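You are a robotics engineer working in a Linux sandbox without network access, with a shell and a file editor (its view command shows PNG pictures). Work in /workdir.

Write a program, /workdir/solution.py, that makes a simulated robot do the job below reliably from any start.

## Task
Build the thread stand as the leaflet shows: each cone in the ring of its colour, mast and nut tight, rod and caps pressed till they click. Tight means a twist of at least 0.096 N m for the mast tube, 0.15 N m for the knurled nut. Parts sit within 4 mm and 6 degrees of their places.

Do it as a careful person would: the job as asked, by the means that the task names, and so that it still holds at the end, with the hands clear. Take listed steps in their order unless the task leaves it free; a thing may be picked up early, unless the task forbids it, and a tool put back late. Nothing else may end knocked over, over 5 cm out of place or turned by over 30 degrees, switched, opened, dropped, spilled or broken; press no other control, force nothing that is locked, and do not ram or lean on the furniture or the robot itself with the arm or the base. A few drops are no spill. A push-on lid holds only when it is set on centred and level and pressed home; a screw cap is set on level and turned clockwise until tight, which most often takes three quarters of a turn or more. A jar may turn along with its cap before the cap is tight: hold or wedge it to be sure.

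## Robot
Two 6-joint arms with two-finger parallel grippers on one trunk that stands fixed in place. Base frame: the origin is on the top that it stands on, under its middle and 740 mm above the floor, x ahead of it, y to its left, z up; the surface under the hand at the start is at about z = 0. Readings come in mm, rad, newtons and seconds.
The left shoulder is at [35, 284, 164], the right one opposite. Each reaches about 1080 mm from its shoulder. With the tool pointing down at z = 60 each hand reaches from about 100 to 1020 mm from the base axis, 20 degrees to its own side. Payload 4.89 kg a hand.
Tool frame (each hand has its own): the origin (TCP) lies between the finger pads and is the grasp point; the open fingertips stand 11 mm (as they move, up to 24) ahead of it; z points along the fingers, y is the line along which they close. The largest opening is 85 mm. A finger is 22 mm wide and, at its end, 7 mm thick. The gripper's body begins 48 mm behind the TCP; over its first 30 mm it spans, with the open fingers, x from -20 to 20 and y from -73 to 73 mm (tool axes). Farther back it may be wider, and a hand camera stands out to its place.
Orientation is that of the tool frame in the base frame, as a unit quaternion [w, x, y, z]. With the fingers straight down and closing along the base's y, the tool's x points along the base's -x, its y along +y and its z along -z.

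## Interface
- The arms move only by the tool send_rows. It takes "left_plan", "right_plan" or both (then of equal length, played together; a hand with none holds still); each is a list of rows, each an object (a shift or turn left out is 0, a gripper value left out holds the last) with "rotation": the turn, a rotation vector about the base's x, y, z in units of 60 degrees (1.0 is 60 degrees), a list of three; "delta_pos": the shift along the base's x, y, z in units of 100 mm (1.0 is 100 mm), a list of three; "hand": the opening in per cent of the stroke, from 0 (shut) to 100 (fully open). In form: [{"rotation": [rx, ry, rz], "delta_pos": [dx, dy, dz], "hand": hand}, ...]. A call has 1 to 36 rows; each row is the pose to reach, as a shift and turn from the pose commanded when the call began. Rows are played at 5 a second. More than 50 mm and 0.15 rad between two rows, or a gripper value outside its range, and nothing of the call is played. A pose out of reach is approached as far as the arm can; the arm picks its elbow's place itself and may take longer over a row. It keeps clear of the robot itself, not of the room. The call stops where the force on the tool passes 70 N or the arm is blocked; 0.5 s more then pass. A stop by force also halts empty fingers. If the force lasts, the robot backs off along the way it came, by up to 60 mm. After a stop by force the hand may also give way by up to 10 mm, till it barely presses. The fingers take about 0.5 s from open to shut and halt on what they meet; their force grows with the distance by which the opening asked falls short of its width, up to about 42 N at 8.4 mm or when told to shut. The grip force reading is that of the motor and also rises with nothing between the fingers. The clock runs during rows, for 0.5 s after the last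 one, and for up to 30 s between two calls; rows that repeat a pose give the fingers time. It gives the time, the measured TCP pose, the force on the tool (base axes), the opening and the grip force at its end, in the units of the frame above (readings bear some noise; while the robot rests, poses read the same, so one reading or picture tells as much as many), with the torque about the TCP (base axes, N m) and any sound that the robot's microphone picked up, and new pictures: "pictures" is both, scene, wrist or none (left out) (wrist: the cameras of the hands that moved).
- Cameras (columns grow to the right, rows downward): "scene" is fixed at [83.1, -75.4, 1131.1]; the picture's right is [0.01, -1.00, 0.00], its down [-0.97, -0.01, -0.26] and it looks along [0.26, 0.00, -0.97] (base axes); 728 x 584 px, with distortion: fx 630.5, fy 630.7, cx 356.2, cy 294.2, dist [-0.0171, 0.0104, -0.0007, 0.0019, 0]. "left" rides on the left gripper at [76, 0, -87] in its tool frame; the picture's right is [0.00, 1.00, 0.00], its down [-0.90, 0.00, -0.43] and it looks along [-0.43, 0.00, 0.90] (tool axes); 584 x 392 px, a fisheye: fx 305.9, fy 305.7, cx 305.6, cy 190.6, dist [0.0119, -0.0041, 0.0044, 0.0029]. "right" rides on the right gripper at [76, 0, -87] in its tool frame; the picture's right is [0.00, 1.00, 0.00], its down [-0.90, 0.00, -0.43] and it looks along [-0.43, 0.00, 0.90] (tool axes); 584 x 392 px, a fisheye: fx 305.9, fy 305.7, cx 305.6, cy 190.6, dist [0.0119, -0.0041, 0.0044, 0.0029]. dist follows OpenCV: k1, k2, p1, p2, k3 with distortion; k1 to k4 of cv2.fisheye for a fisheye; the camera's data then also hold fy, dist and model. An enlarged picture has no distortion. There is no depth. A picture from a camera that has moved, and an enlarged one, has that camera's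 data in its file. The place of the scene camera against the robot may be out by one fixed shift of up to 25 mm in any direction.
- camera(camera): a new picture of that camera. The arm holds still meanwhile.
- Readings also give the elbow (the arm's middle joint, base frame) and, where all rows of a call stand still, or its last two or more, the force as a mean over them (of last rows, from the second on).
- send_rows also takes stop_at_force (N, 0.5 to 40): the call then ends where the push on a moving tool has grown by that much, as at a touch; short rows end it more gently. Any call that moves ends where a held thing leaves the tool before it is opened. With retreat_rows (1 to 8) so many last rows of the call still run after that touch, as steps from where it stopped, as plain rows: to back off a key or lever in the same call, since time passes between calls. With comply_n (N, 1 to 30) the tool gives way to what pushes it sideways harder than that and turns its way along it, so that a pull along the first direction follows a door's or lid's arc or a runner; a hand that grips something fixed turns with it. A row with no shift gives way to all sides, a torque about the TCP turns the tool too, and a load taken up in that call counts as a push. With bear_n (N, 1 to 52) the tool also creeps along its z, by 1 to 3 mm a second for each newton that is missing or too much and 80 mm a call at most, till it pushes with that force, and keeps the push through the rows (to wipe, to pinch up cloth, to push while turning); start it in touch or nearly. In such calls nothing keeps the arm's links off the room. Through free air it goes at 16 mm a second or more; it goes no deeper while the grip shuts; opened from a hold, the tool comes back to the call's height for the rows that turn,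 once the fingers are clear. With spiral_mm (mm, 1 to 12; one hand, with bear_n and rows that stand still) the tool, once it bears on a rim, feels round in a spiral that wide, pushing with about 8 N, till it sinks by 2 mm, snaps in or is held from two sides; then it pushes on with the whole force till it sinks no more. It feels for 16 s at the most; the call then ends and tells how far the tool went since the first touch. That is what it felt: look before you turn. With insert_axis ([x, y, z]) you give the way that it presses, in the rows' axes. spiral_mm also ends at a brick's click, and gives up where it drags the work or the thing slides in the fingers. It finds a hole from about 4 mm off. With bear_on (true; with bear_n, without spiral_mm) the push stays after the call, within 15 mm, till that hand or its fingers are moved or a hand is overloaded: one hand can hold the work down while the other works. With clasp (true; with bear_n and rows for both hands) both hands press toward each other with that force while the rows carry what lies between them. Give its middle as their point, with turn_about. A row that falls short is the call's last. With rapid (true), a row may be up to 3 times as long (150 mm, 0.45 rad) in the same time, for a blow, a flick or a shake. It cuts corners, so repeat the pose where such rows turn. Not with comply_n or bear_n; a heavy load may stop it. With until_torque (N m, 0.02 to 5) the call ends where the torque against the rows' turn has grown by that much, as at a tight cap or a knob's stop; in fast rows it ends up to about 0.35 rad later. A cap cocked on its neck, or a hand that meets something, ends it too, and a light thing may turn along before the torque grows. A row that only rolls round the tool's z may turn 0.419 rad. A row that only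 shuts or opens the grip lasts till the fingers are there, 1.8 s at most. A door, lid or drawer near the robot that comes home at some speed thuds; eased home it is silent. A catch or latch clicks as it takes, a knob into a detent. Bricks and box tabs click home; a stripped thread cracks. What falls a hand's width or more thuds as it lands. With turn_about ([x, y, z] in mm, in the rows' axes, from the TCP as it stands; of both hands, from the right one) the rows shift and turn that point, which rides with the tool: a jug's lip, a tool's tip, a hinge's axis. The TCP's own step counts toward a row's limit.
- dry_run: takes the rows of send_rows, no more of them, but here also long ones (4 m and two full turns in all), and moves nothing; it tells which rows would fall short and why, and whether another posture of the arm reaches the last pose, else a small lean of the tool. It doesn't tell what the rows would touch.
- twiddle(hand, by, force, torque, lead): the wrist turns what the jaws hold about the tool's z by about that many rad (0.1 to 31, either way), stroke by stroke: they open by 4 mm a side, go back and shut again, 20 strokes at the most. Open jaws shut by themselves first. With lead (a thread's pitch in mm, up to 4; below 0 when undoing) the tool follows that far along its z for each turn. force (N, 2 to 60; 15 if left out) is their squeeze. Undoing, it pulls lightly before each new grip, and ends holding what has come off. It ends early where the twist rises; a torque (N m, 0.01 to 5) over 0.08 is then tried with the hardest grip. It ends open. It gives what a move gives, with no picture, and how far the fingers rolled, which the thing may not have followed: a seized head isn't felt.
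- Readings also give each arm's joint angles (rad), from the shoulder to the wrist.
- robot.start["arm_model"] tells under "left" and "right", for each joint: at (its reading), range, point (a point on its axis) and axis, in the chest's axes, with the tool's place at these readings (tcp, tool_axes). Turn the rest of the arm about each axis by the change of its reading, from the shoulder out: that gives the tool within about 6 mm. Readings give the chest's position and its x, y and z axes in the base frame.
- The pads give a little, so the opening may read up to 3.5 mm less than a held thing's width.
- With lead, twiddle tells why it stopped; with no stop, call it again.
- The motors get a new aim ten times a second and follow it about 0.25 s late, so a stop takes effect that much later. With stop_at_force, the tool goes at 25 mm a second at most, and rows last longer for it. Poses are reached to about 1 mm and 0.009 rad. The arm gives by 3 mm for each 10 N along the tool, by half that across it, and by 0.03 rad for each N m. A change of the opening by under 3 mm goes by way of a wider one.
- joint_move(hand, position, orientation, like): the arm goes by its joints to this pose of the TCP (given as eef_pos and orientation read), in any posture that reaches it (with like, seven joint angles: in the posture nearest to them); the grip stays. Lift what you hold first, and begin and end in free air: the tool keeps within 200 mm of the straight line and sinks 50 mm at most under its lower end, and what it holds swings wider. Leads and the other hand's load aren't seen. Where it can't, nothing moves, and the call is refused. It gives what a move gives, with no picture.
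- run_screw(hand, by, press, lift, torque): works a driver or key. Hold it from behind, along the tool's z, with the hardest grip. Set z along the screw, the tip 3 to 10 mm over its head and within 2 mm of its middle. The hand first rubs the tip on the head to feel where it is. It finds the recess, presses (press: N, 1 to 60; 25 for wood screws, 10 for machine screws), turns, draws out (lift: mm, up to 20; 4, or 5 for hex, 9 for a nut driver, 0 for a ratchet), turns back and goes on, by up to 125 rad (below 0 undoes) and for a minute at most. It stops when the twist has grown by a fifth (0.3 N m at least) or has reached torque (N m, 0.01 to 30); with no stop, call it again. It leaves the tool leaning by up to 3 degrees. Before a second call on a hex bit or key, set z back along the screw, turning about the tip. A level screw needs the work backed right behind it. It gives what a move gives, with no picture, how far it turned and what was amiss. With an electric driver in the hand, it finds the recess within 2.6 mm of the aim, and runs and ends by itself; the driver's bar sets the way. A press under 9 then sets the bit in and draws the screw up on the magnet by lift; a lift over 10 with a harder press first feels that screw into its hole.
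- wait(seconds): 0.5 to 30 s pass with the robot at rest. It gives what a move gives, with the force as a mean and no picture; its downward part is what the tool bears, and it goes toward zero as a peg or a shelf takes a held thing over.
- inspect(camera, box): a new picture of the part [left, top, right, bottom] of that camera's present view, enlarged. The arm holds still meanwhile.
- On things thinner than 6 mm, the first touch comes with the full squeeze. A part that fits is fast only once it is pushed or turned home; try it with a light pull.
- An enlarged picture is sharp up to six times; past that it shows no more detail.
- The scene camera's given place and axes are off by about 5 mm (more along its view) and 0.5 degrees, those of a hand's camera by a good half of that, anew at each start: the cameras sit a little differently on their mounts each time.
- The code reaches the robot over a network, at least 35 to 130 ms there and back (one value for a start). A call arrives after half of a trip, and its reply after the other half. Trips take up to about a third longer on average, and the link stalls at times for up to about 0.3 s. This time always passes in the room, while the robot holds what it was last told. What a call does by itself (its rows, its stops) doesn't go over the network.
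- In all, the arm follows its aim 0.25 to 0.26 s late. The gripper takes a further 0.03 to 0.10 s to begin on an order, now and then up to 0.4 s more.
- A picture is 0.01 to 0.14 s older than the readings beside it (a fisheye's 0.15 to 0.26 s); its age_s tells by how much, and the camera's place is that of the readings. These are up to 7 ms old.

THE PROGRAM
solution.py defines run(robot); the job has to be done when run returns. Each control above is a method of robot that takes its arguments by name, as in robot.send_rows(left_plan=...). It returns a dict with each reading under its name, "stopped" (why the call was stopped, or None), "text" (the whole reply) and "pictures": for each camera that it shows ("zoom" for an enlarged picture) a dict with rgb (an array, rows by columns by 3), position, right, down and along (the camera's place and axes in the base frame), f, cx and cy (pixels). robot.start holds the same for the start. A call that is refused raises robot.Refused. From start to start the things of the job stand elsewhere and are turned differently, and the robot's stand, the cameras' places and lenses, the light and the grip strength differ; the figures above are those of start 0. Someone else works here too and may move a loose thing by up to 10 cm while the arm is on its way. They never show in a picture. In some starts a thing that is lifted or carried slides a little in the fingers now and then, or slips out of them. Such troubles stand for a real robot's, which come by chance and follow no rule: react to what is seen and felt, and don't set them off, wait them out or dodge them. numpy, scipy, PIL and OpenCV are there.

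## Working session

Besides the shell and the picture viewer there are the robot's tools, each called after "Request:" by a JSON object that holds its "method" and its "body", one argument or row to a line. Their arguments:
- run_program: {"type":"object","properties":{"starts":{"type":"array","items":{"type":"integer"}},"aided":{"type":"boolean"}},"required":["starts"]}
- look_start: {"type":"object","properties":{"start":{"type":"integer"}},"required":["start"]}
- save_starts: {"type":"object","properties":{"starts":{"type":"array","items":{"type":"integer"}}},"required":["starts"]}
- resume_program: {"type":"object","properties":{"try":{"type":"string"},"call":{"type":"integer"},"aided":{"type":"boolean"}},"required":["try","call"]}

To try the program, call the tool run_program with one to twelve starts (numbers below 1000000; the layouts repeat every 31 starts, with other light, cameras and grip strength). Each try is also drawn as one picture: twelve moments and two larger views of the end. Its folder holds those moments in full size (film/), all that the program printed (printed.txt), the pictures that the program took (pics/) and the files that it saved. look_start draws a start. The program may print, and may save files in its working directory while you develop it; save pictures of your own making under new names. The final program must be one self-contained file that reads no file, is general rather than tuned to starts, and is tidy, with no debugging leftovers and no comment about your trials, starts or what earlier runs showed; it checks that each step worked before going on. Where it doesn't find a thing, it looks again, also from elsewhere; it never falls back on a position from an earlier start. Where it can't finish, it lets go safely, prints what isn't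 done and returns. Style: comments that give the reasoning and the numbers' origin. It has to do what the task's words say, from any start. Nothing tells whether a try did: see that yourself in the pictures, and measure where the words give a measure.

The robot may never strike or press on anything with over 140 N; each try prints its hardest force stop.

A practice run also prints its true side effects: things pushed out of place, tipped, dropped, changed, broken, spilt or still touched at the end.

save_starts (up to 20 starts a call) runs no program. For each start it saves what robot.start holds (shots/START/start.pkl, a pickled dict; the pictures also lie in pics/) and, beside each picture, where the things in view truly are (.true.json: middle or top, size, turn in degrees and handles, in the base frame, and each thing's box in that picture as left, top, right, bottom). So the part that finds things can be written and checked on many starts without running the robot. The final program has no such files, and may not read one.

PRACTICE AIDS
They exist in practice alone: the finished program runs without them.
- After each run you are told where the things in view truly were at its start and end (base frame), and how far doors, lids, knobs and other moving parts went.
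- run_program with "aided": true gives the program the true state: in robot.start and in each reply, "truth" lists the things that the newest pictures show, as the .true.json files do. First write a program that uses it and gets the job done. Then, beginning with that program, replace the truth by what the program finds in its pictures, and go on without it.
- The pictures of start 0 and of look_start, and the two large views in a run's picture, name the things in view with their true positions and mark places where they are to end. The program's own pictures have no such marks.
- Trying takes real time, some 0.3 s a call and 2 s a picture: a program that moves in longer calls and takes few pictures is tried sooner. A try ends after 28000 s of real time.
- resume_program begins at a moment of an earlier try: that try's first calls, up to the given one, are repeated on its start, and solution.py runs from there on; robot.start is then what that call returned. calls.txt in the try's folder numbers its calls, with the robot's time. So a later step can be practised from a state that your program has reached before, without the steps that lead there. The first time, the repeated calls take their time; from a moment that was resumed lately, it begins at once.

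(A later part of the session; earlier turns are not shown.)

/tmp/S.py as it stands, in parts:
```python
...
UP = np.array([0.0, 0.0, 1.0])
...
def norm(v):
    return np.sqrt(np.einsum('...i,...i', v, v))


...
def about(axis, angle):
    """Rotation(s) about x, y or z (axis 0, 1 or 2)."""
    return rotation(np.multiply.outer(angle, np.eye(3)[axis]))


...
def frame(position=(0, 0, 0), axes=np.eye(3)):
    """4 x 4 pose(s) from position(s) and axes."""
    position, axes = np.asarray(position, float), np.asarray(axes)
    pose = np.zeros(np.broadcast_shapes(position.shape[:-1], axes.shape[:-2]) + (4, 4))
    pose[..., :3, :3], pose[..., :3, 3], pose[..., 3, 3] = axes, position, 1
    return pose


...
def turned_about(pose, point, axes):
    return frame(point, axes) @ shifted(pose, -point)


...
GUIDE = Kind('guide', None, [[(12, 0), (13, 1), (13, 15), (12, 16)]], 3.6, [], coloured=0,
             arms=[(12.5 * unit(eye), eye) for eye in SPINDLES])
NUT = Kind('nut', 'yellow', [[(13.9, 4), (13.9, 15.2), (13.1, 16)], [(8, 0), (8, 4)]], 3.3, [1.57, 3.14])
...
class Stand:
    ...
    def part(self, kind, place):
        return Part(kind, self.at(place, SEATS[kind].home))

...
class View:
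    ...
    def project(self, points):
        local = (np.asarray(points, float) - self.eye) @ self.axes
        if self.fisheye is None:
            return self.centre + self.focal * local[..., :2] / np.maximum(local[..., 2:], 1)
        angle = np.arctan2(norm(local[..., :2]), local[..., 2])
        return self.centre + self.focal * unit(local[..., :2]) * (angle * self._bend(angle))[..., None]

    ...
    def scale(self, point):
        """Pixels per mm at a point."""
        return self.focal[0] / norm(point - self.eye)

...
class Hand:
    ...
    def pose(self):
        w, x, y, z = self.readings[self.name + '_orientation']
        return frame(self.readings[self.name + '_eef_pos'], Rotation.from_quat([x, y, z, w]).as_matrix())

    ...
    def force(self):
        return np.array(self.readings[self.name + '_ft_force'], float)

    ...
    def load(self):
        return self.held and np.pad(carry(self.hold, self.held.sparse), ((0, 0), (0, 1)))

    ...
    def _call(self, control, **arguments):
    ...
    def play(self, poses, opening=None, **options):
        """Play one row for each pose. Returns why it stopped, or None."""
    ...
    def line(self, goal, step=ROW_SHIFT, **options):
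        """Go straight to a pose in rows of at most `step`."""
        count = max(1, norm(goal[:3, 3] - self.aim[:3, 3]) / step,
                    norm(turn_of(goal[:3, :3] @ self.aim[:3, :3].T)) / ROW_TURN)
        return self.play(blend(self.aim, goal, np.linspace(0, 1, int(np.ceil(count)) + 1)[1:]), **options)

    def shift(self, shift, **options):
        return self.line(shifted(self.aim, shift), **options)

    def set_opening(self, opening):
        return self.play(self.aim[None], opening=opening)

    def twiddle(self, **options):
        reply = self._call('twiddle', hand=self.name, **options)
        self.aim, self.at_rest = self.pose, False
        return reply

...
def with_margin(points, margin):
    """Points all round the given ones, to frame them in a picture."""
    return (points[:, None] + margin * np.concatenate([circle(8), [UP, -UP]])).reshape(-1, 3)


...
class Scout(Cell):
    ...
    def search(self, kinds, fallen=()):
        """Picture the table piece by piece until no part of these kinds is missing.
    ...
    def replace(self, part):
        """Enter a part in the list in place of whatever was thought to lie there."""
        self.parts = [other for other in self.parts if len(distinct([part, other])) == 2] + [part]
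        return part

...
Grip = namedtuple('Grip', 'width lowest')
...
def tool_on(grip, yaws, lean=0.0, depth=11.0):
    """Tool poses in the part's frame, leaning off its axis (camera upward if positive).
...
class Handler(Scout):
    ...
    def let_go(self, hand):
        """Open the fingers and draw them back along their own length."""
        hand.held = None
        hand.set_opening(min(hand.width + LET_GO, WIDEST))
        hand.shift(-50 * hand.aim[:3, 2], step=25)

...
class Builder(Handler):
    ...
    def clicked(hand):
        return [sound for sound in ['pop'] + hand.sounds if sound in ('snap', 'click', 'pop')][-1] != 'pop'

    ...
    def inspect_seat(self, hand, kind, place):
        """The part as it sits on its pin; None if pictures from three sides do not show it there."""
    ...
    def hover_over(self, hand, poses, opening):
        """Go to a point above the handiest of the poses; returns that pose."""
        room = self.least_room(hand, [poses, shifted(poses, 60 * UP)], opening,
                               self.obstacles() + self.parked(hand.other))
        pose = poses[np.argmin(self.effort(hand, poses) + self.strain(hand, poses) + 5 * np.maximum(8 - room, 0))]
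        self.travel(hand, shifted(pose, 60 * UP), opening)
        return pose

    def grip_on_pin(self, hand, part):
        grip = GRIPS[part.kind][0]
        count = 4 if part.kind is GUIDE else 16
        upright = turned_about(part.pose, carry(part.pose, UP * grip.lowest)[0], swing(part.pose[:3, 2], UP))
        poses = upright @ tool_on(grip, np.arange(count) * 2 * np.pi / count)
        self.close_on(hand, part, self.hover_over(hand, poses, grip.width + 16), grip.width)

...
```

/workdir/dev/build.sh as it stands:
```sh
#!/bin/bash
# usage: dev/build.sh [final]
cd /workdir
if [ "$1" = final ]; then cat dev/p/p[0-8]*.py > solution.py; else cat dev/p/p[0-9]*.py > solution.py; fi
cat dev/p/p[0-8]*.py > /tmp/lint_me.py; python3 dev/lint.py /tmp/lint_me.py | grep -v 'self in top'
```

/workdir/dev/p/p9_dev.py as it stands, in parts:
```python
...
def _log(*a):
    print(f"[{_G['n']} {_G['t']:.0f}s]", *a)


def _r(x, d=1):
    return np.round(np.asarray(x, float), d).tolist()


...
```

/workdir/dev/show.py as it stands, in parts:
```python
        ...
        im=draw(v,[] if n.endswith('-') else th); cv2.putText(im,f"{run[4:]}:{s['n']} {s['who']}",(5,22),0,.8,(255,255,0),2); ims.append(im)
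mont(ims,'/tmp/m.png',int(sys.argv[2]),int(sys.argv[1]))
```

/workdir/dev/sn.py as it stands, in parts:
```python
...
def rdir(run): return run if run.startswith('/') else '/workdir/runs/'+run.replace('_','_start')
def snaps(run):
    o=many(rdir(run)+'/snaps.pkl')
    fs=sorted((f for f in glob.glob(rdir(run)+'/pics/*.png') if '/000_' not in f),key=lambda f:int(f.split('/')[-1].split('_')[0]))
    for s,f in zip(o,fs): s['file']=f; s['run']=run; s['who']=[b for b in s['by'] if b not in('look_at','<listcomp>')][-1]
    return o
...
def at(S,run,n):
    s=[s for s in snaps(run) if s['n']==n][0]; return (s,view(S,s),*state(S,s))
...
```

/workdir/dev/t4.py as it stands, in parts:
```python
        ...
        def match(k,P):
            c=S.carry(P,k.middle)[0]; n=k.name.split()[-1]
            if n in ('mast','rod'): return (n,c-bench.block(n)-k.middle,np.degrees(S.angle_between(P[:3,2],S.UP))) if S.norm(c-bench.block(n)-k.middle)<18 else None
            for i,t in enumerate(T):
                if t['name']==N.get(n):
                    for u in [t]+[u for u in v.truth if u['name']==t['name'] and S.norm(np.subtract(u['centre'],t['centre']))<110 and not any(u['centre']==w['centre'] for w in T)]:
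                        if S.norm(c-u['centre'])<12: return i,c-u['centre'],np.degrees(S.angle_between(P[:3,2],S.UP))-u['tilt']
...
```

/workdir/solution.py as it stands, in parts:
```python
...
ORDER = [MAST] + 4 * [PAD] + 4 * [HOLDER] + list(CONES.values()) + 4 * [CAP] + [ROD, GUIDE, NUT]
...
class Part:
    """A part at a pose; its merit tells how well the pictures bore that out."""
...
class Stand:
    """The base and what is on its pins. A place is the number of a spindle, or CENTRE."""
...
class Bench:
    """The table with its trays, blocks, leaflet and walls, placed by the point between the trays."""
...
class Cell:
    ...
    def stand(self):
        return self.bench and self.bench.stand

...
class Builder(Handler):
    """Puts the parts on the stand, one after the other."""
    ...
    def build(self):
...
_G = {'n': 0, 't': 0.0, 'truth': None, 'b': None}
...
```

```bash
cd /workdir && cat > dev/after.sh <<'EOF'
#!/bin/bash
# dev/after.sh 024_63 word [nth drop] [lines]: the log after a test drop, only about that kind
f=/workdir/runs/${1/_/_start}/out.txt
awk "/TEST DROP $2/{p=1} p" $f | grep -vE 'plan_grasp None|line F|fit_base|measure_pin|may_play|search missing' | python3 -c "
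import sys,re
w='$2'; last=None
for l in sys.stdin:
    l=re.sub(r'^\[(\d+) \d+s\]',r'\1',l.strip()); l=re.sub(r'\(cpu \d+\)','',l).replace(', ',',')
    if ' take_in' in l:
        n,rest=l.split(' take_in',1); ps=[p.strip() for p in rest.split(';') if w in p]
        l=n+' seen '+'; '.join(ps) if ps else None
    if l and l!=last: print(l[:${W:-130}])
    last=l
" | head -${3:-25}
EOF
chmod +x dev/after.sh; dev/after.sh 024_63 mast 30; echo; dev/after.sh 024_88 mast 25
```

```text
122 TEST DROP mast [504.3,-445.3,162.7]
setback: the mast slipped out of the fingers
128 seen mast[533,-424,12] t87 m0.80
128 plan_grasp guide right c10 lean0 open46 direct=False
132 plan_grasp guide right c3 lean0 open46 direct=False
136 pin_down guide[438,-382,17] t1 m0.84 d[-0.1,-0.0,3.1]
136 plan_grasp guide right c3 lean1 open46 direct=False
142 close_on guide w26.2 off[-0.1,0.3,-0.2] F[-0.5,-0.4,-0.4]
146 measure_hold m0.83 foot[0.7,-0.5,27.3] d[1.2,-0.5,0.3] axis[-0.7,0.0]
152 set_down guide[306,-561,17] t0 m0.70
152 plan_grasp cap right c4 lean2 open38 direct=False
158 plan_grasp cap right c3 lean0 open38 direct=False
162 pin_down cap[607,-491,10] t0 m0.95 d[0.0,0.0,0.2]
162 plan_grasp cap right c4 lean0 open38 direct=False
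168 close_on cap w17.8 off[-0.1,-0.3,0.0] F[0.3,-1.1,-0.3]
172 measure_hold m0.94 foot[-0.3,-0.5,29.1] d[-0.2,-0.5,-0.6] axis[0.3,0.1]
175 HEARD thud Fz -0.3 -1.2
175 TEST DROP cap [422.9,-421.6,132.8]
setback: the cap slipped out of the fingers
177 plan_grasp rod right c78 lean45 open26 direct=False
177 plan_grasp rod right c80 lean44 open26 direct=False
177 plan_grasp rod right c81 lean44 open26 direct=False
177 plan_grasp rod right c79 lean46 open26 direct=False
182 plan_grasp rod right c81 lean45 open26 direct=False
187 pin_down rod[467,-495,68] t0 m0.83 d[-0.7,0.5,-0.5]
187 plan_grasp rod right c80 lean45 open26 direct=False
193 close_on rod w5.5 off[0.5,-0.2,-0.2] F[0.6,-0.4,0.4]
197 measure_hold m0.90 foot[-78.6,-0.4,96.9] d[2.1,-0.4,2.2] axis[39.2,0.1]
207 set_down rod[579,-470,46] t43 m0.70
212 seen mast[533,-423,12] t92 m0.75

134 TEST DROP mast [465.6,-53.1,170.5]
setback: the mast slipped out of the fingers
141 seen mast[517,-8,12] t88 m0.70
setback: no hand can get at the mast
165 seen mast[405,111,13] t94 m0.57
179 seen mast[744,625,12] t86 m0.39
184 seen mast[421,174,12] t86 m0.64
208 seen mast[457,174,12] t82 m0.48
262 plan_grasp purple cone left c5 lean0 open66 direct=False
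267 plan_grasp purple cone left c4 lean0 open66 direct=False
271 pin_down purple cone[434,242,58] t0 m0.88 d[-0.0,0.1,0.1]
271 plan_grasp purple cone left c3 lean0 open66 direct=False
277 close_on purple cone w46.5 off[-1.3,-0.7,1.3] F[-0.4,0.3,0.5]
282 measure_hold m0.88 foot[-1.1,0.9,82.8] d[0.2,0.9,-0.4] axis[-0.3,-0.1]
288 set_down purple cone[457,269,58] t0 m0.70
setback: no hand can get at the mast
292 seen mast[517,-9,12] t89 m0.69
setback: no hand can get at the mast
296 seen mast[517,-6,13] t86 m0.63
316 seen mast[360,-79,12] t90 m0.63
325 seen mast[-55,-517,13] t88 m0.44
334 seen mast[542,-262,83] t1 m0.60
367 seen mast[358,-80,12] t96 m0.67
367 plan_grasp cap right c8 lean0 open38 direct=False
374 plan_grasp cap right c3 lean0 open38 direct=False
```

```bash
cd /workdir && cat > dev/slips.py <<'EOF'
import sys,re,glob,numpy as np,pickle
def many(f):
    f=open(f,'rb'); o=[]
    while True:
        try: o.append(pickle.load(f))
        except Exception: return o
N=0
for d in sorted(sum((glob.glob(f'/workdir/runs/{r}_*') for r in sys.argv[1:]),[])):
    L=open(d+'/out.txt').read().splitlines(); calls=None
    for i,l in enumerate(L):
        m=re.match(r'\[(\d+) (\d+)s\] close_on (.*) w',l)
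        if m: c0=m; N+=1
        m=re.match(r'\[(\d+) (\d+)s\] STOPPED.*row (\d+) \((\w+) hand\): the held thing left',l)
        if m:
            calls=calls or {c[0]:c for c in many(d+'/calls.pkl')}; h=m[4]
            a,b=calls[int(c0[1])],calls[int(m[1])]
            nxt=[x for x in L[i:] if 'pin_down '+c0[3] in x][:1]
            print(d.split('/')[-1].replace('start',''),c0[3],f'row {m[3]}/{len(b[2][h+"_plan"])}','from',np.round(a[3][h+'_eef_pos']).astype(int),'d',np.round(np.subtract(b[3][h+'_eef_pos'],a[3][h+'_eef_pos'])).astype(int),'dt %.1f'%(b[3]['time']-a[3]['time']),nxt and re.search(r'\[[-\d, ]+\] t\d+',nxt[0][12:])[0])
print(N,'grips')
EOF
python3 dev/slips.py 019 021 023 024
```

```text
019_44 holder row 3/16 from [ 300 -231   48] d [ 4  1 58] dt 2.3 [280, -235, 27] t0
021_38 pad row 8/8 from [370 132  32] d [-36 -95 177] dt 3.7 [152, 270, 11] t9
021_41 nut row 9/20 from [212 186  37] d [ 26 -24 300] dt 3.8 [255, 248, 16] t2
021_41 nut row 3/3 from [238 -54  26] d [ 0  0 46] dt 1.9 []
021_49 holder row 9/16 from [ 347 -331   47] d [ 58  79 204] dt 3.6 [326, -381, 28] t99
021_49 yellow cone row 3/11 from [438 315  92] d [ 3  2 62] dt 2.3 [444, 316, 58] t0
021_59 holder row 8/10 from [ 365 -116   45] d [-48 165 158] dt 3.3 [449, -286, 21] t0
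023_60 rod row 7/7 from [ 419 -297  129] d [ 0  0 89] dt 2.2 [417, -296, 70] t0
024_64 holder row 7/7 from [ 394 -180   47] d [  0   0 108] dt 2.5 [262, -6, 26] t20
024_64 yellow cone row 7/7 from [312 512  90] d [ 0  0 91] dt 2.2 [312, 512, 58] t0
024_75 yellow cone row 7/7 from [426 330  92] d [ -1  -1 109] dt 2.8 [422, 341, 60] t0
024_77 pad row 7/7 from [433 269  28] d [  0   1 119] dt 2.7 [336, 372, 15] t0
024_77 holder row 12/26 from [ 382 -289   46] d [ -2  56 188] dt 7.5 [347, -340, 22] t92
024_77 nut row 7/7 from [135  86  30] d [  0   1 116] dt 2.6 [153, 138, 8] t179
024_85 holder row 7/7 from [ 186 -261   40] d [  0   0 119] dt 2.6 [189, -230, 19] t99
024_87 holder row 8/12 from [ 149 -257   42] d [147 154 196] dt 4.6 [403, -394, 29] t0
024_87 holder row 7/7 from [ 237 -469   50] d [ 0  0 86] dt 2.1 [290, -461, 31] t81
779 grips
```

```bash
cd /workdir && dev/after.sh 024_84 cap 60 | grep -E 'cap|setback' | head -14; echo; dev/after.sh 024_85 cap 60 | grep -E 'cap|setback' | head -20; echo; dev/after.sh 024_65 nut 12; echo; dev/after.sh 024_92 holder 14; echo;  dev/after.sh 024_68 holder 80 | grep -E 'holder|setback' | head -24
```

```text
678 TEST DROP cap [320.3,-209.8,184.8]
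setback: the cap slipped out of the fingers
685 seen cap[152,-378,8] t120 m0.89; cap[329,-461,17] t1 m0.88; cap[148,-252,9] t1 m0.86; cap[556,-415,12] t2 m0.64; cap[304,-75,3
685 plan_grasp cap right c15 lean1 open38 direct=True
690 seen cap[558,-416,9] t0 m0.98
690 plan_grasp cap right c14 lean0 open38 direct=True
695 pin_down cap[557,-416,10] t1 m0.95 d[-0.3,-0.0,0.4]
695 plan_grasp cap right c17 lean1 open38 direct=True
704 close_on cap w17.8 off[-0.1,0.4,0.2] F[-0.9,0.0,-0.3]
717 peck cap True foot-top[0.2,0.0,-12.5]
727 inspect_seat cap[424,-196,139] t0 m0.87 m0.87 d[-0.1,-0.1,0.6] yaw0.5
cap is in place
727 plan_grasp cap right c15 lean15 open38 direct=True
731 seen cap[148,-252,9] t0 m0.98

690 TEST DROP cap [230.1,-48.7,182.2]
setback: the cap slipped out of the fingers
697 seen cap[283,-316,17] t1 m0.94; cap[216,-85,12] t164 m0.93; cap[60,-281,9] t2 m0.87
setback: no hand can get at the cap
697 plan_grasp cap right c6 lean1 open38 direct=True
702 seen cap[351,-455,9] t0 m0.97
702 plan_grasp cap right c3 lean0 open38 direct=True
706 pin_down cap[351,-455,10] t2 m0.87 d[0.2,0.2,0.6]
706 plan_grasp cap right c4 lean2 open38 direct=True
712 close_on cap w17.7 off[1.3,0.5,0.2] F[0.5,-0.3,-0.1]
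727 peck cap True foot-top[0.6,0.1,-11.9]
736 inspect_seat cap[278,-39,139] t0 m0.87 m0.87 d[-0.0,0.1,0.6] yaw-0.6
cap is in place
736 plan_grasp cap right c13 lean15 open38 direct=True
740 seen cap[285,-315,17] t0 m0.98
740 plan_grasp cap right c10 lean15 open38 direct=True
744 pin_down cap[285,-315,19] t0 m0.98 d[0.0,0.0,1.9]
744 plan_grasp cap right c9 lean15 open38 direct=True
750 close_on cap w17.7 off[0.1,-0.4,0.0] F[0.2,-0.4,0.3]
762 peck cap True foot-top[0.8,0.3,-11.2]

970 TEST DROP nut [422.8,388.1,284.3]
setback: the nut slipped out of the fingers
976 seen nut[354,256,9] t42 m0.71
976 plan_grasp nut left c158 lean50 open46 direct=False
976 plan_grasp nut left c159 lean50 open46 direct=False
976 plan_grasp nut left c156 lean50 open46 direct=False
976 plan_grasp nut left c159 lean50 open46 direct=False
980 seen nut[356,258,14] t90 m0.75
980 plan_grasp nut left c220 lean30 open46 direct=False
984 pin_down nut[355,258,14] t90 m0.88 d[-1.6,0.0,0.3]
setback: the left hand cannot get at the nut
setback: no hand can get at the nut

420 TEST DROP holder [473.8,-141.3,298.1]
setback: the holder slipped out of the fingers
436 seen holder[88,-165,19] t0 m0.91; holder[165,-283,19] t0 m0.89
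452 seen holder[509,266,19] t173 m0.53
459 seen holder[165,-282,19] t0 m0.89
464 seen holder[432,55,19] t173 m0.49
470 seen holder[507,250,22] t101 m0.58
476 seen holder[165,-282,19] t0 m0.89; holder[90,-166,25] t1 m0.74
491 seen holder[89,-166,19] t0 m0.89; holder[165,-284,19] t0 m0.83
495 seen holder[166,-285,19] t0 m0.90; holder[90,-165,22] t1 m0.90
519 seen holder[89,-166,19] t0 m0.88; holder[165,-284,19] t0 m0.88
527 plan_grasp holder left c78 lean18 open59 direct=True
527 plan_grasp holder left c79 lean18 open59 direct=True
527 plan_grasp holder left c80 lean18 open59 direct=True

394 TEST DROP holder [410.5,-220.2,192.5]
setback: the holder slipped out of the fingers
401 seen holder[388,-458,19] t0 m0.90
406 seen holder[388,-457,19] t0 m0.93; holder[643,-272,19] t0 m0.89; holder[437,-255,27] t0 m0.77
406 plan_grasp holder right c15 lean15 open59 direct=True
setback: the holder is no longer where it was
415 seen holder[388,-458,19] t0 m0.90; holder[643,-272,19] t0 m0.88; holder[440,-259,31] t13 m0.58
425 seen holder[643,-271,19] t0 m0.94; holder[387,-457,19] t0 m0.89
429 seen holder[388,-456,19] t0 m0.94
450 seen holder[389,-458,19] t0 m0.87; holder[441,-252,27] t179 m0.57
456 seen holder[93,472,19] t179 m0.46
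462 seen holder[644,-272,19] t0 m0.89; holder[438,-255,27] t0 m0.85
462 plan_grasp holder right c9 lean0 open59 direct=True
471 seen holder[643,-271,19] t0 m0.95
471 plan_grasp holder right c6 lean0 open59 direct=True
475 pin_down holder[643,-271,21] t0 m0.95 d[-0.0,-0.0,1.8]
475 plan_grasp holder right c6 lean0 open59 direct=True
481 close_on holder w37.0 off[-0.9,0.2,-0.6] F[-0.9,1.1,0.6]
505 peck holder True foot-top[0.6,0.1,-9.0]
517 inspect_seat holder[270,-23,49] t0 m0.93 m0.93 d[-0.7,0.0,1.5] yaw-15.3
holder is in place
517 plan_grasp holder right c13 lean0 open59 direct=True
setback: the holder is no longer where it was
526 seen holder[389,-457,19] t0 m0.89; holder[438,-255,27] t0 m0.86
```

```bash
cd /workdir && dev/after.sh 024_64 rod 60 | grep -E 'rod|setback' | head -12; echo; dev/after.sh 024_73 rod 80 | grep -E 'rod|setback' | head -22; echo; awk '/nut is in place/,0' runs/024_start77/out.txt | grep -v fit_base | cut -c1-140 | head -24;  echo; awk '/nut is in place/,0' runs/024_start87/out.txt | grep -v fit_base | cut -c1-140 | head -12
```

```text
1093 TEST DROP rod [495.3,-1.5,173.0]
setback: the rod slipped out of the fingers
1099 seen rod[403,-83,69] t2 m0.65
1099 plan_grasp rod right c3 lean2 open26 direct=True
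1103 seen rod[509,26,8] t79 m0.82
setback: the right hand cannot get at the rod
setback: no hand can get at the rod
1135 seen rod[510,25,8] t86 m0.83
setback: no hand can get at the rod

846 TEST DROP rod [446.2,-20.3,197.5]
setback: the rod slipped out of the fingers
853 seen rod[540,-78,69] t2 m0.72
853 plan_grasp rod right c5 lean2 open26 direct=True
setback: the rod is no longer where it was
862 seen rod[444,24,8] t78 m0.74
862 plan_grasp rod left c84 lean37 open16 direct=True
862 plan_grasp rod left c84 lean37 open26 direct=True
862 plan_grasp rod left c84 lean37 open16 direct=True
862 plan_grasp rod left c86 lean37 open16 direct=True
869 seen rod[444,21,10] t89 m0.74
setback: the left hand cannot get at the rod
setback: no hand can get at the rod
931 seen rod[223,504,10] t91 m0.66
setback: no hand can get at the rod
958 seen rod[547,-85,69] t2 m0.66
958 plan_grasp rod right c8 lean2 open26 direct=True
setback: the rod is no longer where it was
967 seen rod[445,21,10] t91 m0.79
setback: no hand can get at the rod
972 seen rod[546,-86,69] t5 m0.65
972 plan_grasp rod left c10 lean5 open26 direct=True

nut is in place
[1203 1945s] inspect_seat guide[340, 122, 245] t0 m0.75 m0.75 d[0.3, 0.1, 0.1] yaw6.8 
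[1206 1950s] line F8 free short[-0.3, 0.3, -0.1] F[0.3, 0.5, -0.4] 
[1208 1953s] close_on nut w27.3 off[-0.3, 0.2, 0.2] F[-0.6, 0.8, 0.8] 
[1215 1962s] inspect_seat guide[340, 122, 245] t1 m0.75 m0.75 d[0.2, -0.0, 0.0] yaw-37.1 (cpu 12)
[1218 1978s] line F5 free short[0.3, -0.2, -0.6] F[0.8, 0.3, 0.2] 
[1226 1989s] inspect_seat guide[340, 122, 246] t0 m0.78 m0.78 d[0.6, -0.1, 0.4] yaw-0.7 
[1229 1995s] line F8 free short[0.2, -0.3, -0.3] F[0.2, -0.6, 0.5] 
[1231 1997s] close_on nut w25.9 off[0.5, -0.5, 0.2] F[0.4, -2.8, 0.0] 
[1232 2011s] STOPPED twiddle the twist at the wrist rose to the torque asked for
[1232 2011s] twiddle {'fingers rolled': 1.117, 'strokes': 3} z 282.0 M [0.0, 0.0, -0.03]
[1232 2011s] screw True 
[1238 2018s] inspect_seat guide[340, 122, 246] t1 m0.81 m0.81 d[0.3, 0.0, 1.3] yaw7.2 
[1241 2024s] line F8 free short[-0.4, -0.3, -0.4] F[1.1, 0.6, 0.6] 
[1243 2026s] close_on nut w26.1 off[-0.3, -0.2, -0.1] F[-0.4, 0.0, -0.2] 
[1250 2035s] inspect_seat guide[340, 122, 245] t0 m0.76 m0.76 d[0.1, -0.2, 0.0] yaw-37.2 
[1253 2042s] line F5 free short[-0.2, 0.5, 0.4] F[-0.2, 0.0, -0.1] 
[1261 2054s] inspect_seat guide[340, 122, 246] t1 m0.78 m0.78 d[0.5, -0.1, 0.5] yaw-1.6 
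[1264 2059s] line F8 free short[-0.4, -0.3, 0.2] F[0.3, -0.2, 0.0] 
[1266 2062s] close_on nut w27.4 off[0.1, -0.5, 0.5] F[1.9, -1.7, 0.2] 
[1267 2076s] STOPPED twiddle the twist at the wrist rose to the torque asked for
[1267 2076s] twiddle {'fingers rolled': 1.484, 'strokes': 3} z 282.1 M [-0.01, -0.01, -0.01]
[1267 2076s] screw True 
[1274 2083s] inspect_seat guide[340, 122, 245] t1 m0.73 m0.73 d[0.3, 0.1, -0.1] yaw8.2 (cpu 11)

nut is in place
[1112 1815s] inspect_seat guide[418, -73, 246] t1 m0.81 m0.81 d[-0.0, 0.1, 1.0] yaw13.2 
[1115 1820s] line F8 free short[-0.2, -0.0, 0.2] F[0.8, -0.1, 0.1] 
[1117 1823s] close_on nut w28.0 off[-0.0, 0.1, 0.5] F[-0.2, -0.8, 0.2] 
[1125 1832s] inspect_seat guide[418, -73, 245] t1 m0.86 m0.86 d[0.0, 0.3, 0.5] yaw-32.2 
[1128 1839s] line F5 free short[-0.2, 0.1, 0.2] F[-0.5, -0.5, 0.1] 
[1136 1850s] inspect_seat guide[418, -73, 246] t1 m0.88 m0.88 d[0.1, -0.3, 1.2] yaw0.1 
[1139 1856s] line F8 free short[0.3, -0.3, 0.5] F[-0.4, -0.1, -0.8] 
[1141 1858s] close_on nut w27.7 off[0.2, -0.2, 0.8] F[0.2, -0.3, -0.3] 
[1142 1873s] STOPPED twiddle the twist at the wrist rose to the torque asked for
[1142 1873s] twiddle {'fingers rolled': 1.745, 'strokes': 3} z 282.1 M [-0.01, 0.0, -0.01]
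[1142 1873s] screw True 
```

```bash
cd /workdir && awk '/close_on guide/,0' runs/023_start50/out.txt | grep -vE 'fit_base|plan_grasp|take_in' | cut -c1-150; cat > dev/resume.py <<'EOF'
# dev/resume.py RUN CALL body.py : builds solution.py that restores the state of the last snapshot <= CALL and runs body(b)
import sys,subprocess,base64,zlib; sys.path.insert(0,'/workdir/dev')
from sn import *
run,n,body=sys.argv[1],int(sys.argv[2]),sys.argv[3]
s=[s for s in many(rdir(run)+'/snaps.pkl') if s['n']<=n][-1]
start=pickle.load(open(rdir(run)+'/start.pkl','rb'))
pics={h:dict(start['pictures'][h],rgb=np.zeros_like(start['pictures'][h]['rgb'])) for h in ('left','right')}
readings={}
for c in many(rdir(run)+'/calls.pkl'):
    if c[0]<=n: readings.update({k:v for k,v in c[3].items() if k.startswith(('left_','right_'))})
s={k:s[k] for k in ('hands','bench','stand','parts','to_do','n')}; s.update(pics=pics,readings=readings,exact=s['n']==n)
subprocess.run('/workdir/dev/build.sh')
open('/workdir/solution.py','a').write(f'''

import base64 as _b64, zlib as _z
_S = _pickle.loads(_z.decompress(_b64.b64decode({base64.b64encode(zlib.compress(pickle.dumps(s)))!r})))
_TESTS = {{}}


def _true(word):
    return [(t['centre'], t['yaw'], t['tilt']) for t in _G['truth'] or [] if word in t['name']]


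{open(body).read()}

def _run(robot):
    robot.start = dict(_S['readings'], **robot.start)
    robot.start['pictures'] = _S['pics']
    _pickle.dump(robot.start, open('start.pkl', 'wb'))
    b = Builder(robot); K = {{k.name: k for k in ORDER}}
    for h in b.hands:
        h.__dict__.update(_S['hands'][h.name]); h.held = h.held and K[h.held]
        if not _S['exact']: h.aim = h.pose
    b.bench = Bench(_S['bench']['middle'][:2])
    b.bench.stand = Stand(_S['stand'][0]); b.stand.colours = _S['stand'][1]; b.stand.on_pins = [(K[k], p) for k, p in _S['stand'][2]]
    b.parts = [Part(K[k], p, m) for k, p, m in _S['parts']]; b.to_do = [K[k] for k in _S['to_do']]
    body(b)


def _inject(robot):
    pass
''')
print('state of call',s['n'])
EOF
```

```text
[837 1054s] close_on guide w25.9 off[-0.0, 0.0, -0.2] F[-0.1, 0.0, 0.1] 
[845 1062s] measure_hold m0.90 foot[1.0, -1.1, 26.6] d[1.0, -1.1, -0.5] axis[-0.5, -0.0] 
[847 1062s] measure_pin place 4 d[-0.0, -0.4, -0.0] 
[852 1068s] line F4 free short[-0.2, 0.2, -0.3] F[0.6, -0.3, 0.9] foot z251.0 w25.9 
[852 1068s] peck guide True foot-top[-0.2, 0.2, -12.3] 
[853 1069s] line F5 touch short[-0.3, -0.4, 6.5] F[0.3, 0.3, 0.7] foot z237.8 w25.9 
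[860 1075s] inspect_seat guide[266, -69, 245] t1 m0.91 m0.91 d[-0.2, -0.4, -0.6] yaw-1.5 
guide is in place
[870 1093s] pin_down nut[228, 433, 6] t1 m0.78 d[0.1, 0.2, -1.7] 
[874 1102s] line F8 free short[-0.4, 0.0, -0.1] F[1.4, -0.1, 0.9] 
[876 1105s] close_on nut w26.0 off[-0.3, 0.1, -0.0] F[1.2, 0.5, -0.2] 
[881 1109s] measure_hold m0.88 foot[-10.2, 0.6, 29.5] d[-0.1, 0.6, -0.4] axis[28.8, -2.7] 
[885 1118s] line F5 free short[-0.2, 0.1, 0.3] F[0.4, -0.9, -0.4] foot z-0.7 w26.0 
[887 1119s] set_down nut[456, 438, 7] t0 m0.70 
[895 1125s] pin_down nut[455, 438, 8] t3 m0.86 d[-0.3, 0.0, -0.0] 
[899 1132s] line F8 free short[0.3, 0.8, 0.2] F[-0.2, -0.1, -0.4] 
[901 1134s] close_on nut w25.9 off[0.2, 0.8, 0.3] F[-0.4, -0.6, 0.6] 
[909 1143s] measure_hold m0.98 foot[0.1, 0.1, 28.0] d[0.1, 0.1, -1.0] axis[1.7, -0.3] 
[911 1143s] measure_pin place 4 d[-0.1, -0.2, 0.0] 
[915 1148s] line F4 touch short[-0.4, -0.0, 8.9] F[0.2, -0.8, 1.4] foot z263.8 w25.9 
[920 1153s] line F4 touch short[0.4, -0.4, 3.8] F[-0.3, -0.4, -0.4] foot z259.6 w25.4 
[920 1153s] peck nut True foot-top[0.3, 0.2, -3.4] 
[921 1154s] line F5 touch short[0.3, -0.3, 6.6] F[-0.5, 0.5, 0.2] foot z259.6 w25.4 
[922 1203s] twiddle {'fingers rolled': 12.566, 'strokes': 6} z 285.4 M [-0.02, 0.02, 0.03]
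[923 1254s] twiddle {'fingers rolled': 12.566, 'strokes': 6} z 284.3 M [-0.01, 0.0, -0.02]
[924 1304s] twiddle {'fingers rolled': 12.566, 'strokes': 6} z 283.0 M [0.0, -0.03, 0.0]
[925 1316s] STOPPED twiddle the twist at the wrist rose to the torque asked for
[925 1316s] twiddle {'fingers rolled': 0.367, 'strokes': 2} z 283.2 M [-0.02, 0.01, 0.03]
[925 1316s] screw True 
[932 1322s] inspect_seat nut[267, -68, 262] t1 m0.96 m0.96 d[-0.1, 0.1, 0.5] yaw0.7 
nut is in place
[936 1327s] inspect_seat guide[266, -67, 246] t1 m0.80 m0.80 d[-0.3, 0.1, 0.7] yaw-11.1 
Stopped: the guide's eyelets are not over the spindles. Not in place: guide
[938 1331s] END wall 2416 cpu 107
```

```bash
cd /workdir && cat > /tmp/b1.py <<'EOF'
def body(b):
    h = b.left
    h.held = None
    b.stand.on_pins.append((NUT, 4))
    def show(tag):
        h._call('camera', camera='left')
        _log(tag, _true('guide'), _true('mast'), _true('rod'), _true('nut'), 'base', [t[1] for t in _true('base')], 'F', _r(h.force), 'M', h.readings['left_moment'])
    show('start')
    for by in [6.28, 2.0, 2.0, 1.0, 1.0, 1.0, 1.0, 1.0]:
        reply = h.twiddle(by=by, force=25, torque=0.19, lead=1.0)
        show('tw')
        if reply['stopped']:
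            break
    b.let_go(h)
    guide = b.inspect_seat(h, GUIDE, 4)
    poses = guide.pose @ tool_on(Grip(4, 0), np.pi / 4 + np.arange(4) * np.pi / 2) @ frame((44, 0, 0))
    h.line(b.hover_over(h, poses, 24), step=5, stop_at_force=5)
    h.width = 4
    h.set_opening(4)
    for k in range(8):
        h.play(turned_about(h.aim, guide.middle, about(2, np.array([-0.012, -0.025]))))
        h._call('wait', seconds=1.0)
        show(f'wire{k}')
        if norm(h.force[:2]) > 4.5:
            break
    b.let_go(h)
    show('free')
    b.grip_on_pin(h, b.stand.part(NUT, 4))
    for k in range(8):
        h.shift(1.5 * UP)
        h._call('wait', seconds=0.5)
        _log('pull', _r(h.pose[:3, 3]), _r(h.force))
        if 'pop' in h.sounds:
            break
    show('popped')
    if 'pop' in h.sounds:
        h.line(h.aim @ frame(axes=about(2, -0.2)), until_torque=0.1)
        show('turned')
        for k in range(8):
            h.shift(-2 * UP)
            _log('push', _r(h.pose[:3, 3]), _r(h.force))
            if b.clicked(h) or h.force[2] > 20:
                break
    b.let_go(h)
    show('end')
    b.inspect_seat(h, GUIDE, 4)
EOF
python3 dev/resume.py 023_50 923 /tmp/b1.py
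```

```text
long lines: []
state of call 911
```

Request:
{"method": "resume_program", "body": {
  "try": "023_start50",
  "call": 923,
  "aided": true
}}

```text
start 50: the program ran to its end; ended at 1408 s after 64 calls; force stops 0; side effects: none; picture: runs/025_start50/film.png
truly, at the start (base frame, mm): thread stand base middle [267.0, -67.0, 71.0], turned -161.0 degrees; felt pad middle [485.0, 321.0, 14.0], turned -154.0 degrees; cone holder middle [343.0, -301.0, 27.0], turned -101.0 degrees; thread cone middle [430.0, 464.0, 50.0], turned -164.0 degrees; felt pad middle [347.0, 123.0, 14.0], turned 30.0 degrees; cone holder middle [279.0, -491.0, 27.0], turned 178.0 degrees; thread cone middle [493.0, 219.0, 58.0], turned -35.0 degrees; felt pad middle [140.0, 160.0, 6.0], turned -167.0 degrees; cone holder middle [278.0, -395.0, 27.0], turned -28.0 degrees; thread cone middle [346.0, 450.0, 50.0], turned 87.0 degrees; felt pad middle [215.0, 274.0, 12.0], turned -128.0 degrees; cone holder middle [336.0, -607.0, 19.0], turned -144.0 degrees; thread cone middle [465.0, 122.0, 58.0], turned 90.0 degrees; thread guide middle [447.0, -288.0, 16.0], turned 90.0 degrees; spool cap middle [491.0, -82.0, 9.0], turned -86.0 degrees; spool cap middle [201.0, -358.0, 9.0], turned 156.0 degrees
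truly, at the end (base frame, mm): thread stand base middle [266.0, -68.0, 71.0], turned -161.0 degrees; felt pad middle [327.0, -98.0, 22.0], turned 166.0 degrees; thread cone middle [328.0, -98.0, 78.0], turned 125.0 degrees; thread cone middle [237.0, -128.0, 78.0], turned 2.0 degrees; felt pad middle [297.0, -7.0, 22.0], turned 167.0 degrees; thread cone middle [297.0, -7.0, 78.0], turned -1.0 degrees; felt pad middle [237.0, -129.0, 22.0], turned -150.0 degrees; thread cone middle [205.0, -38.0, 78.0], turned 91.0 degrees; thread guide middle [267.0, -68.0, 245.0], turned 117.0 degrees; spool cap middle [296.0, -7.0, 138.0], turned -67.0 degrees; spool cap middle [237.0, -129.0, 138.0], turned -156.0 degrees; spool cap middle [327.0, -98.0, 138.0], turned -68.0 degrees; spool cap middle [206.0, -38.0, 138.0], turned -165.0 degrees; mast tube middle [266.0, -68.0, 91.0], turned 145.0 degrees; mast rod middle [266.0, -68.0, 202.0], turned 146.0 degrees; knurled nut middle [266.0, -68.0, 261.0], turned -116.0 degrees
```

```bash
cd /workdir; d=$(ls -d runs/025*); grep -vE 'fit_base' $d/out.txt | sed 's/\.0\b//g; s/, /,/g' | cut -c1-200
```

```text
[1 0s] start [([266,-68,245],107,0)] [] [] [] base [-161] F [-0.5,0,-0.7] M [0.02,0,0]
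[2 1282s] twiddle {'fingers rolled': 6.283,'strokes': 4} z 283.7 M [0.01,0.01,0.02]
[3 1282s] tw [([266,-68,245],107,0)] [] [] [] base [-161] F [-0.1,-0.5,0.1] M [0.01,0.01,0.02]
[4 1290s] twiddle {'fingers rolled': 2.007,'strokes': 2} z 283.5 M [0,0.03,0]
[5 1290s] tw [([266,-68,245],107,0)] [] [] [] base [-161] F [0.8,0.4,-0.3] M [0,0.03,0]
[6 1310s] twiddle {'fingers rolled': 2.007,'strokes': 2} z 283.8 M [0.02,0.04,-0.04]
[7 1310s] tw [([267,-68,245],107,0)] [] [] [] base [-161] F [0,0.1,-0.3] M [0.02,0.04,-0.04]
[8 1323s] twiddle {'fingers rolled': 0.995,'strokes': 1} z 284.1 M [-0.01,0.02,0.01]
[9 1323s] tw [([267,-68,245],107,0)] [] [] [] base [-161] F [-0.3,0.5,0.2] M [-0.01,0.02,0.01]
[10 1336s] twiddle {'fingers rolled': 0.995,'strokes': 1} z 284.4 M [0.01,-0.02,0.01]
[11 1336s] tw [([267,-68,245],107,0)] [] [] [] base [-161] F [0.3,0.5,-0.4] M [0.01,-0.02,0.01]
[12 1356s] STOPPED twiddle the twist at the wrist rose to the torque asked for
[12 1356s] twiddle {'fingers rolled': 0.716,'strokes': 2} z 284.7 M [0,0,0.01]
[13 1356s] tw [([267,-68,245],109,0)] [] [] [] base [-161] F [-0.8,-0.3,0.4] M [0,0,0.01]
[19 1363s] inspect_seat guide[267,-68,245] t0 m0.89 m0.89 d[-0,0.1,0.2] yaw-0.3 
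[22 1368s] line F5 free short[0.4,0.3,-0.5] F[-0.9,-0.2,-0.2] 
[26 1372s] wire0 [([267,-68,245],109,0)] [] [] [] base [-161] F [-1.1,-0.1,0.3] M [0,0,-0.02]
[29 1374s] wire1 [([267,-68,245],108,0)] [] [] [] base [-161] F [-1.8,1.8,0] M [0.07,0.03,0.05]
[32 1377s] wire2 [([267,-68,245],106,0)] [] [] [] base [-161] F [-3.2,1.9,-0.3] M [0.01,0.02,0.06]
[35 1380s] wire3 [([267,-68,245],106,0)] [] [] [] base [-161] F [-3.2,3.1,0.5] M [0.07,0.03,0.03]
[38 1382s] wire4 [([267,-68,245],106,0)] [] [] [] base [-161] F [-4.2,2,-0.2] M [0.06,0.07,0.08]
[41 1385s] free [([267,-68,245],106,0)] [] [] [] base [-161] F [0,0.6,-0.3] M [0.01,-0.01,0]
[44 1389s] line F8 free short[0.4,-0.1,0.9] F[0.1,-0.7,-0.2] 
[46 1392s] close_on nut w27.4 off[0.3,-0.1,1.2] F[0.1,0.5,0.9] 
[48 1393s] pull [266.8,-67.9,282.8] [-0.5,-0.1,-1.6]
[50 1395s] pull [266.8,-67.9,282.8] [0,0.1,-5.5]
[51 1396s] HEARD pop Fz 0.2 -0.7
[52 1397s] pull [266.8,-68.1,286.1] [0.2,-0.2,-0.1]
[53 1397s] popped [([267,-68,248],105,0)] [] [] [] base [-161] F [0.2,-0.2,-0.1] M [0,0.02,0.01]
[55 1398s] turned [([267,-68,249],117,0)] [] [] [] base [-161] F [0.3,0.3,-0.4] M [-0.02,0,-0.03]
[56 1399s] push [266.7,-68.1,284.4] [0.6,-0.2,-1]
[57 1400s] HEARD snap Fz 2.2 0.4
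[57 1400s] push [266.6,-68.1,282.8] [-0.1,0,2.2]
[60 1402s] end [([267,-68,245],117,0)] [] [] [] base [-161] F [0.1,0.2,-1.5] M [0.02,0.01,0]
[64 1408s] inspect_seat guide[266,-68,246] t1 m0.79 m0.79 d[-0.3,0,1.1] yaw7.7 
[64 1408s] END wall 372 cpu 7
```

```bash
cd /workdir; python3 - <<'EOF'
import sys; sys.path.insert(0,'/workdir/dev')
from sn import *
S=build()
ims=[]
def crop(run,n,pt,m=55):
    s,v,b,h=at(S,run,n); px=v.project(S.with_margin(np.array([pt],float),m)); lo=np.maximum(px.min(0),0).astype(int); hi=px.max(0).astype(int)
    im=cv2.resize(v.rgb[lo[1]:hi[1],lo[0]:hi[0]],(300,300),interpolation=cv2.INTER_CUBIC); cv2.putText(im,f'{run}:{n}',(3,14),0,.45,(255,0,255)); ims.append(im)
    print(run,n,round(v.scale(np.array(pt)),2),[(t['name'],t['centre'],t['tilt'],t['yaw']) for t in s['truth'] if np.linalg.norm(np.subtract(t['centre'],pt))<25])
ns=lambda run,a,b:[(s['n'],s['who']) for s in snaps(run) if a<=s['n']<=b]
print(ns('024_68',400,420))
crop('024_68',406,(439,-254,27)); crop('024_68',ns('024_68',407,414)[0][0],(439,-254,27)); crop('024_92',470,(509,254,18),70)
crop('024_84',685,(152,-378,8),90); crop('024_85',697,(216,-85,10),70); crop('024_65',980,(355,258,14),70); crop('024_64',1103,(509,26,8),100); crop('024_73',869,(444,21,8),100)
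cv2.imwrite('/tmp/m.png',np.vstack([np.hstack(ims[:4]),np.hstack(ims[4:])])[...,::-1])
EOF
```

```text
[(401, 'search'), (406, 'search'), (411, 'look_again'), (415, 'search'), (419, 'search')]
024_68 406 1.0 [('cone holder', [439.0, -254.0, 27.0], 0, 173.0)]
024_68 411 2.64 [('cone holder', [439.0, -254.0, 27.0], 0, 173.0)]
024_92 470 1.51 [('cone holder', [509.0, 254.0, 18.0], 100, -92.0)]
024_84 685 0.93 [('spool cap', [153.0, -376.0, 12.0], 120, 40.0)]
024_85 697 1.01 [('spool cap', [217.0, -86.0, 10.0], 177, 150.0)]
024_65 980 2.64 []
024_64 1103 1.67 []
024_73 869 2.05 []
```

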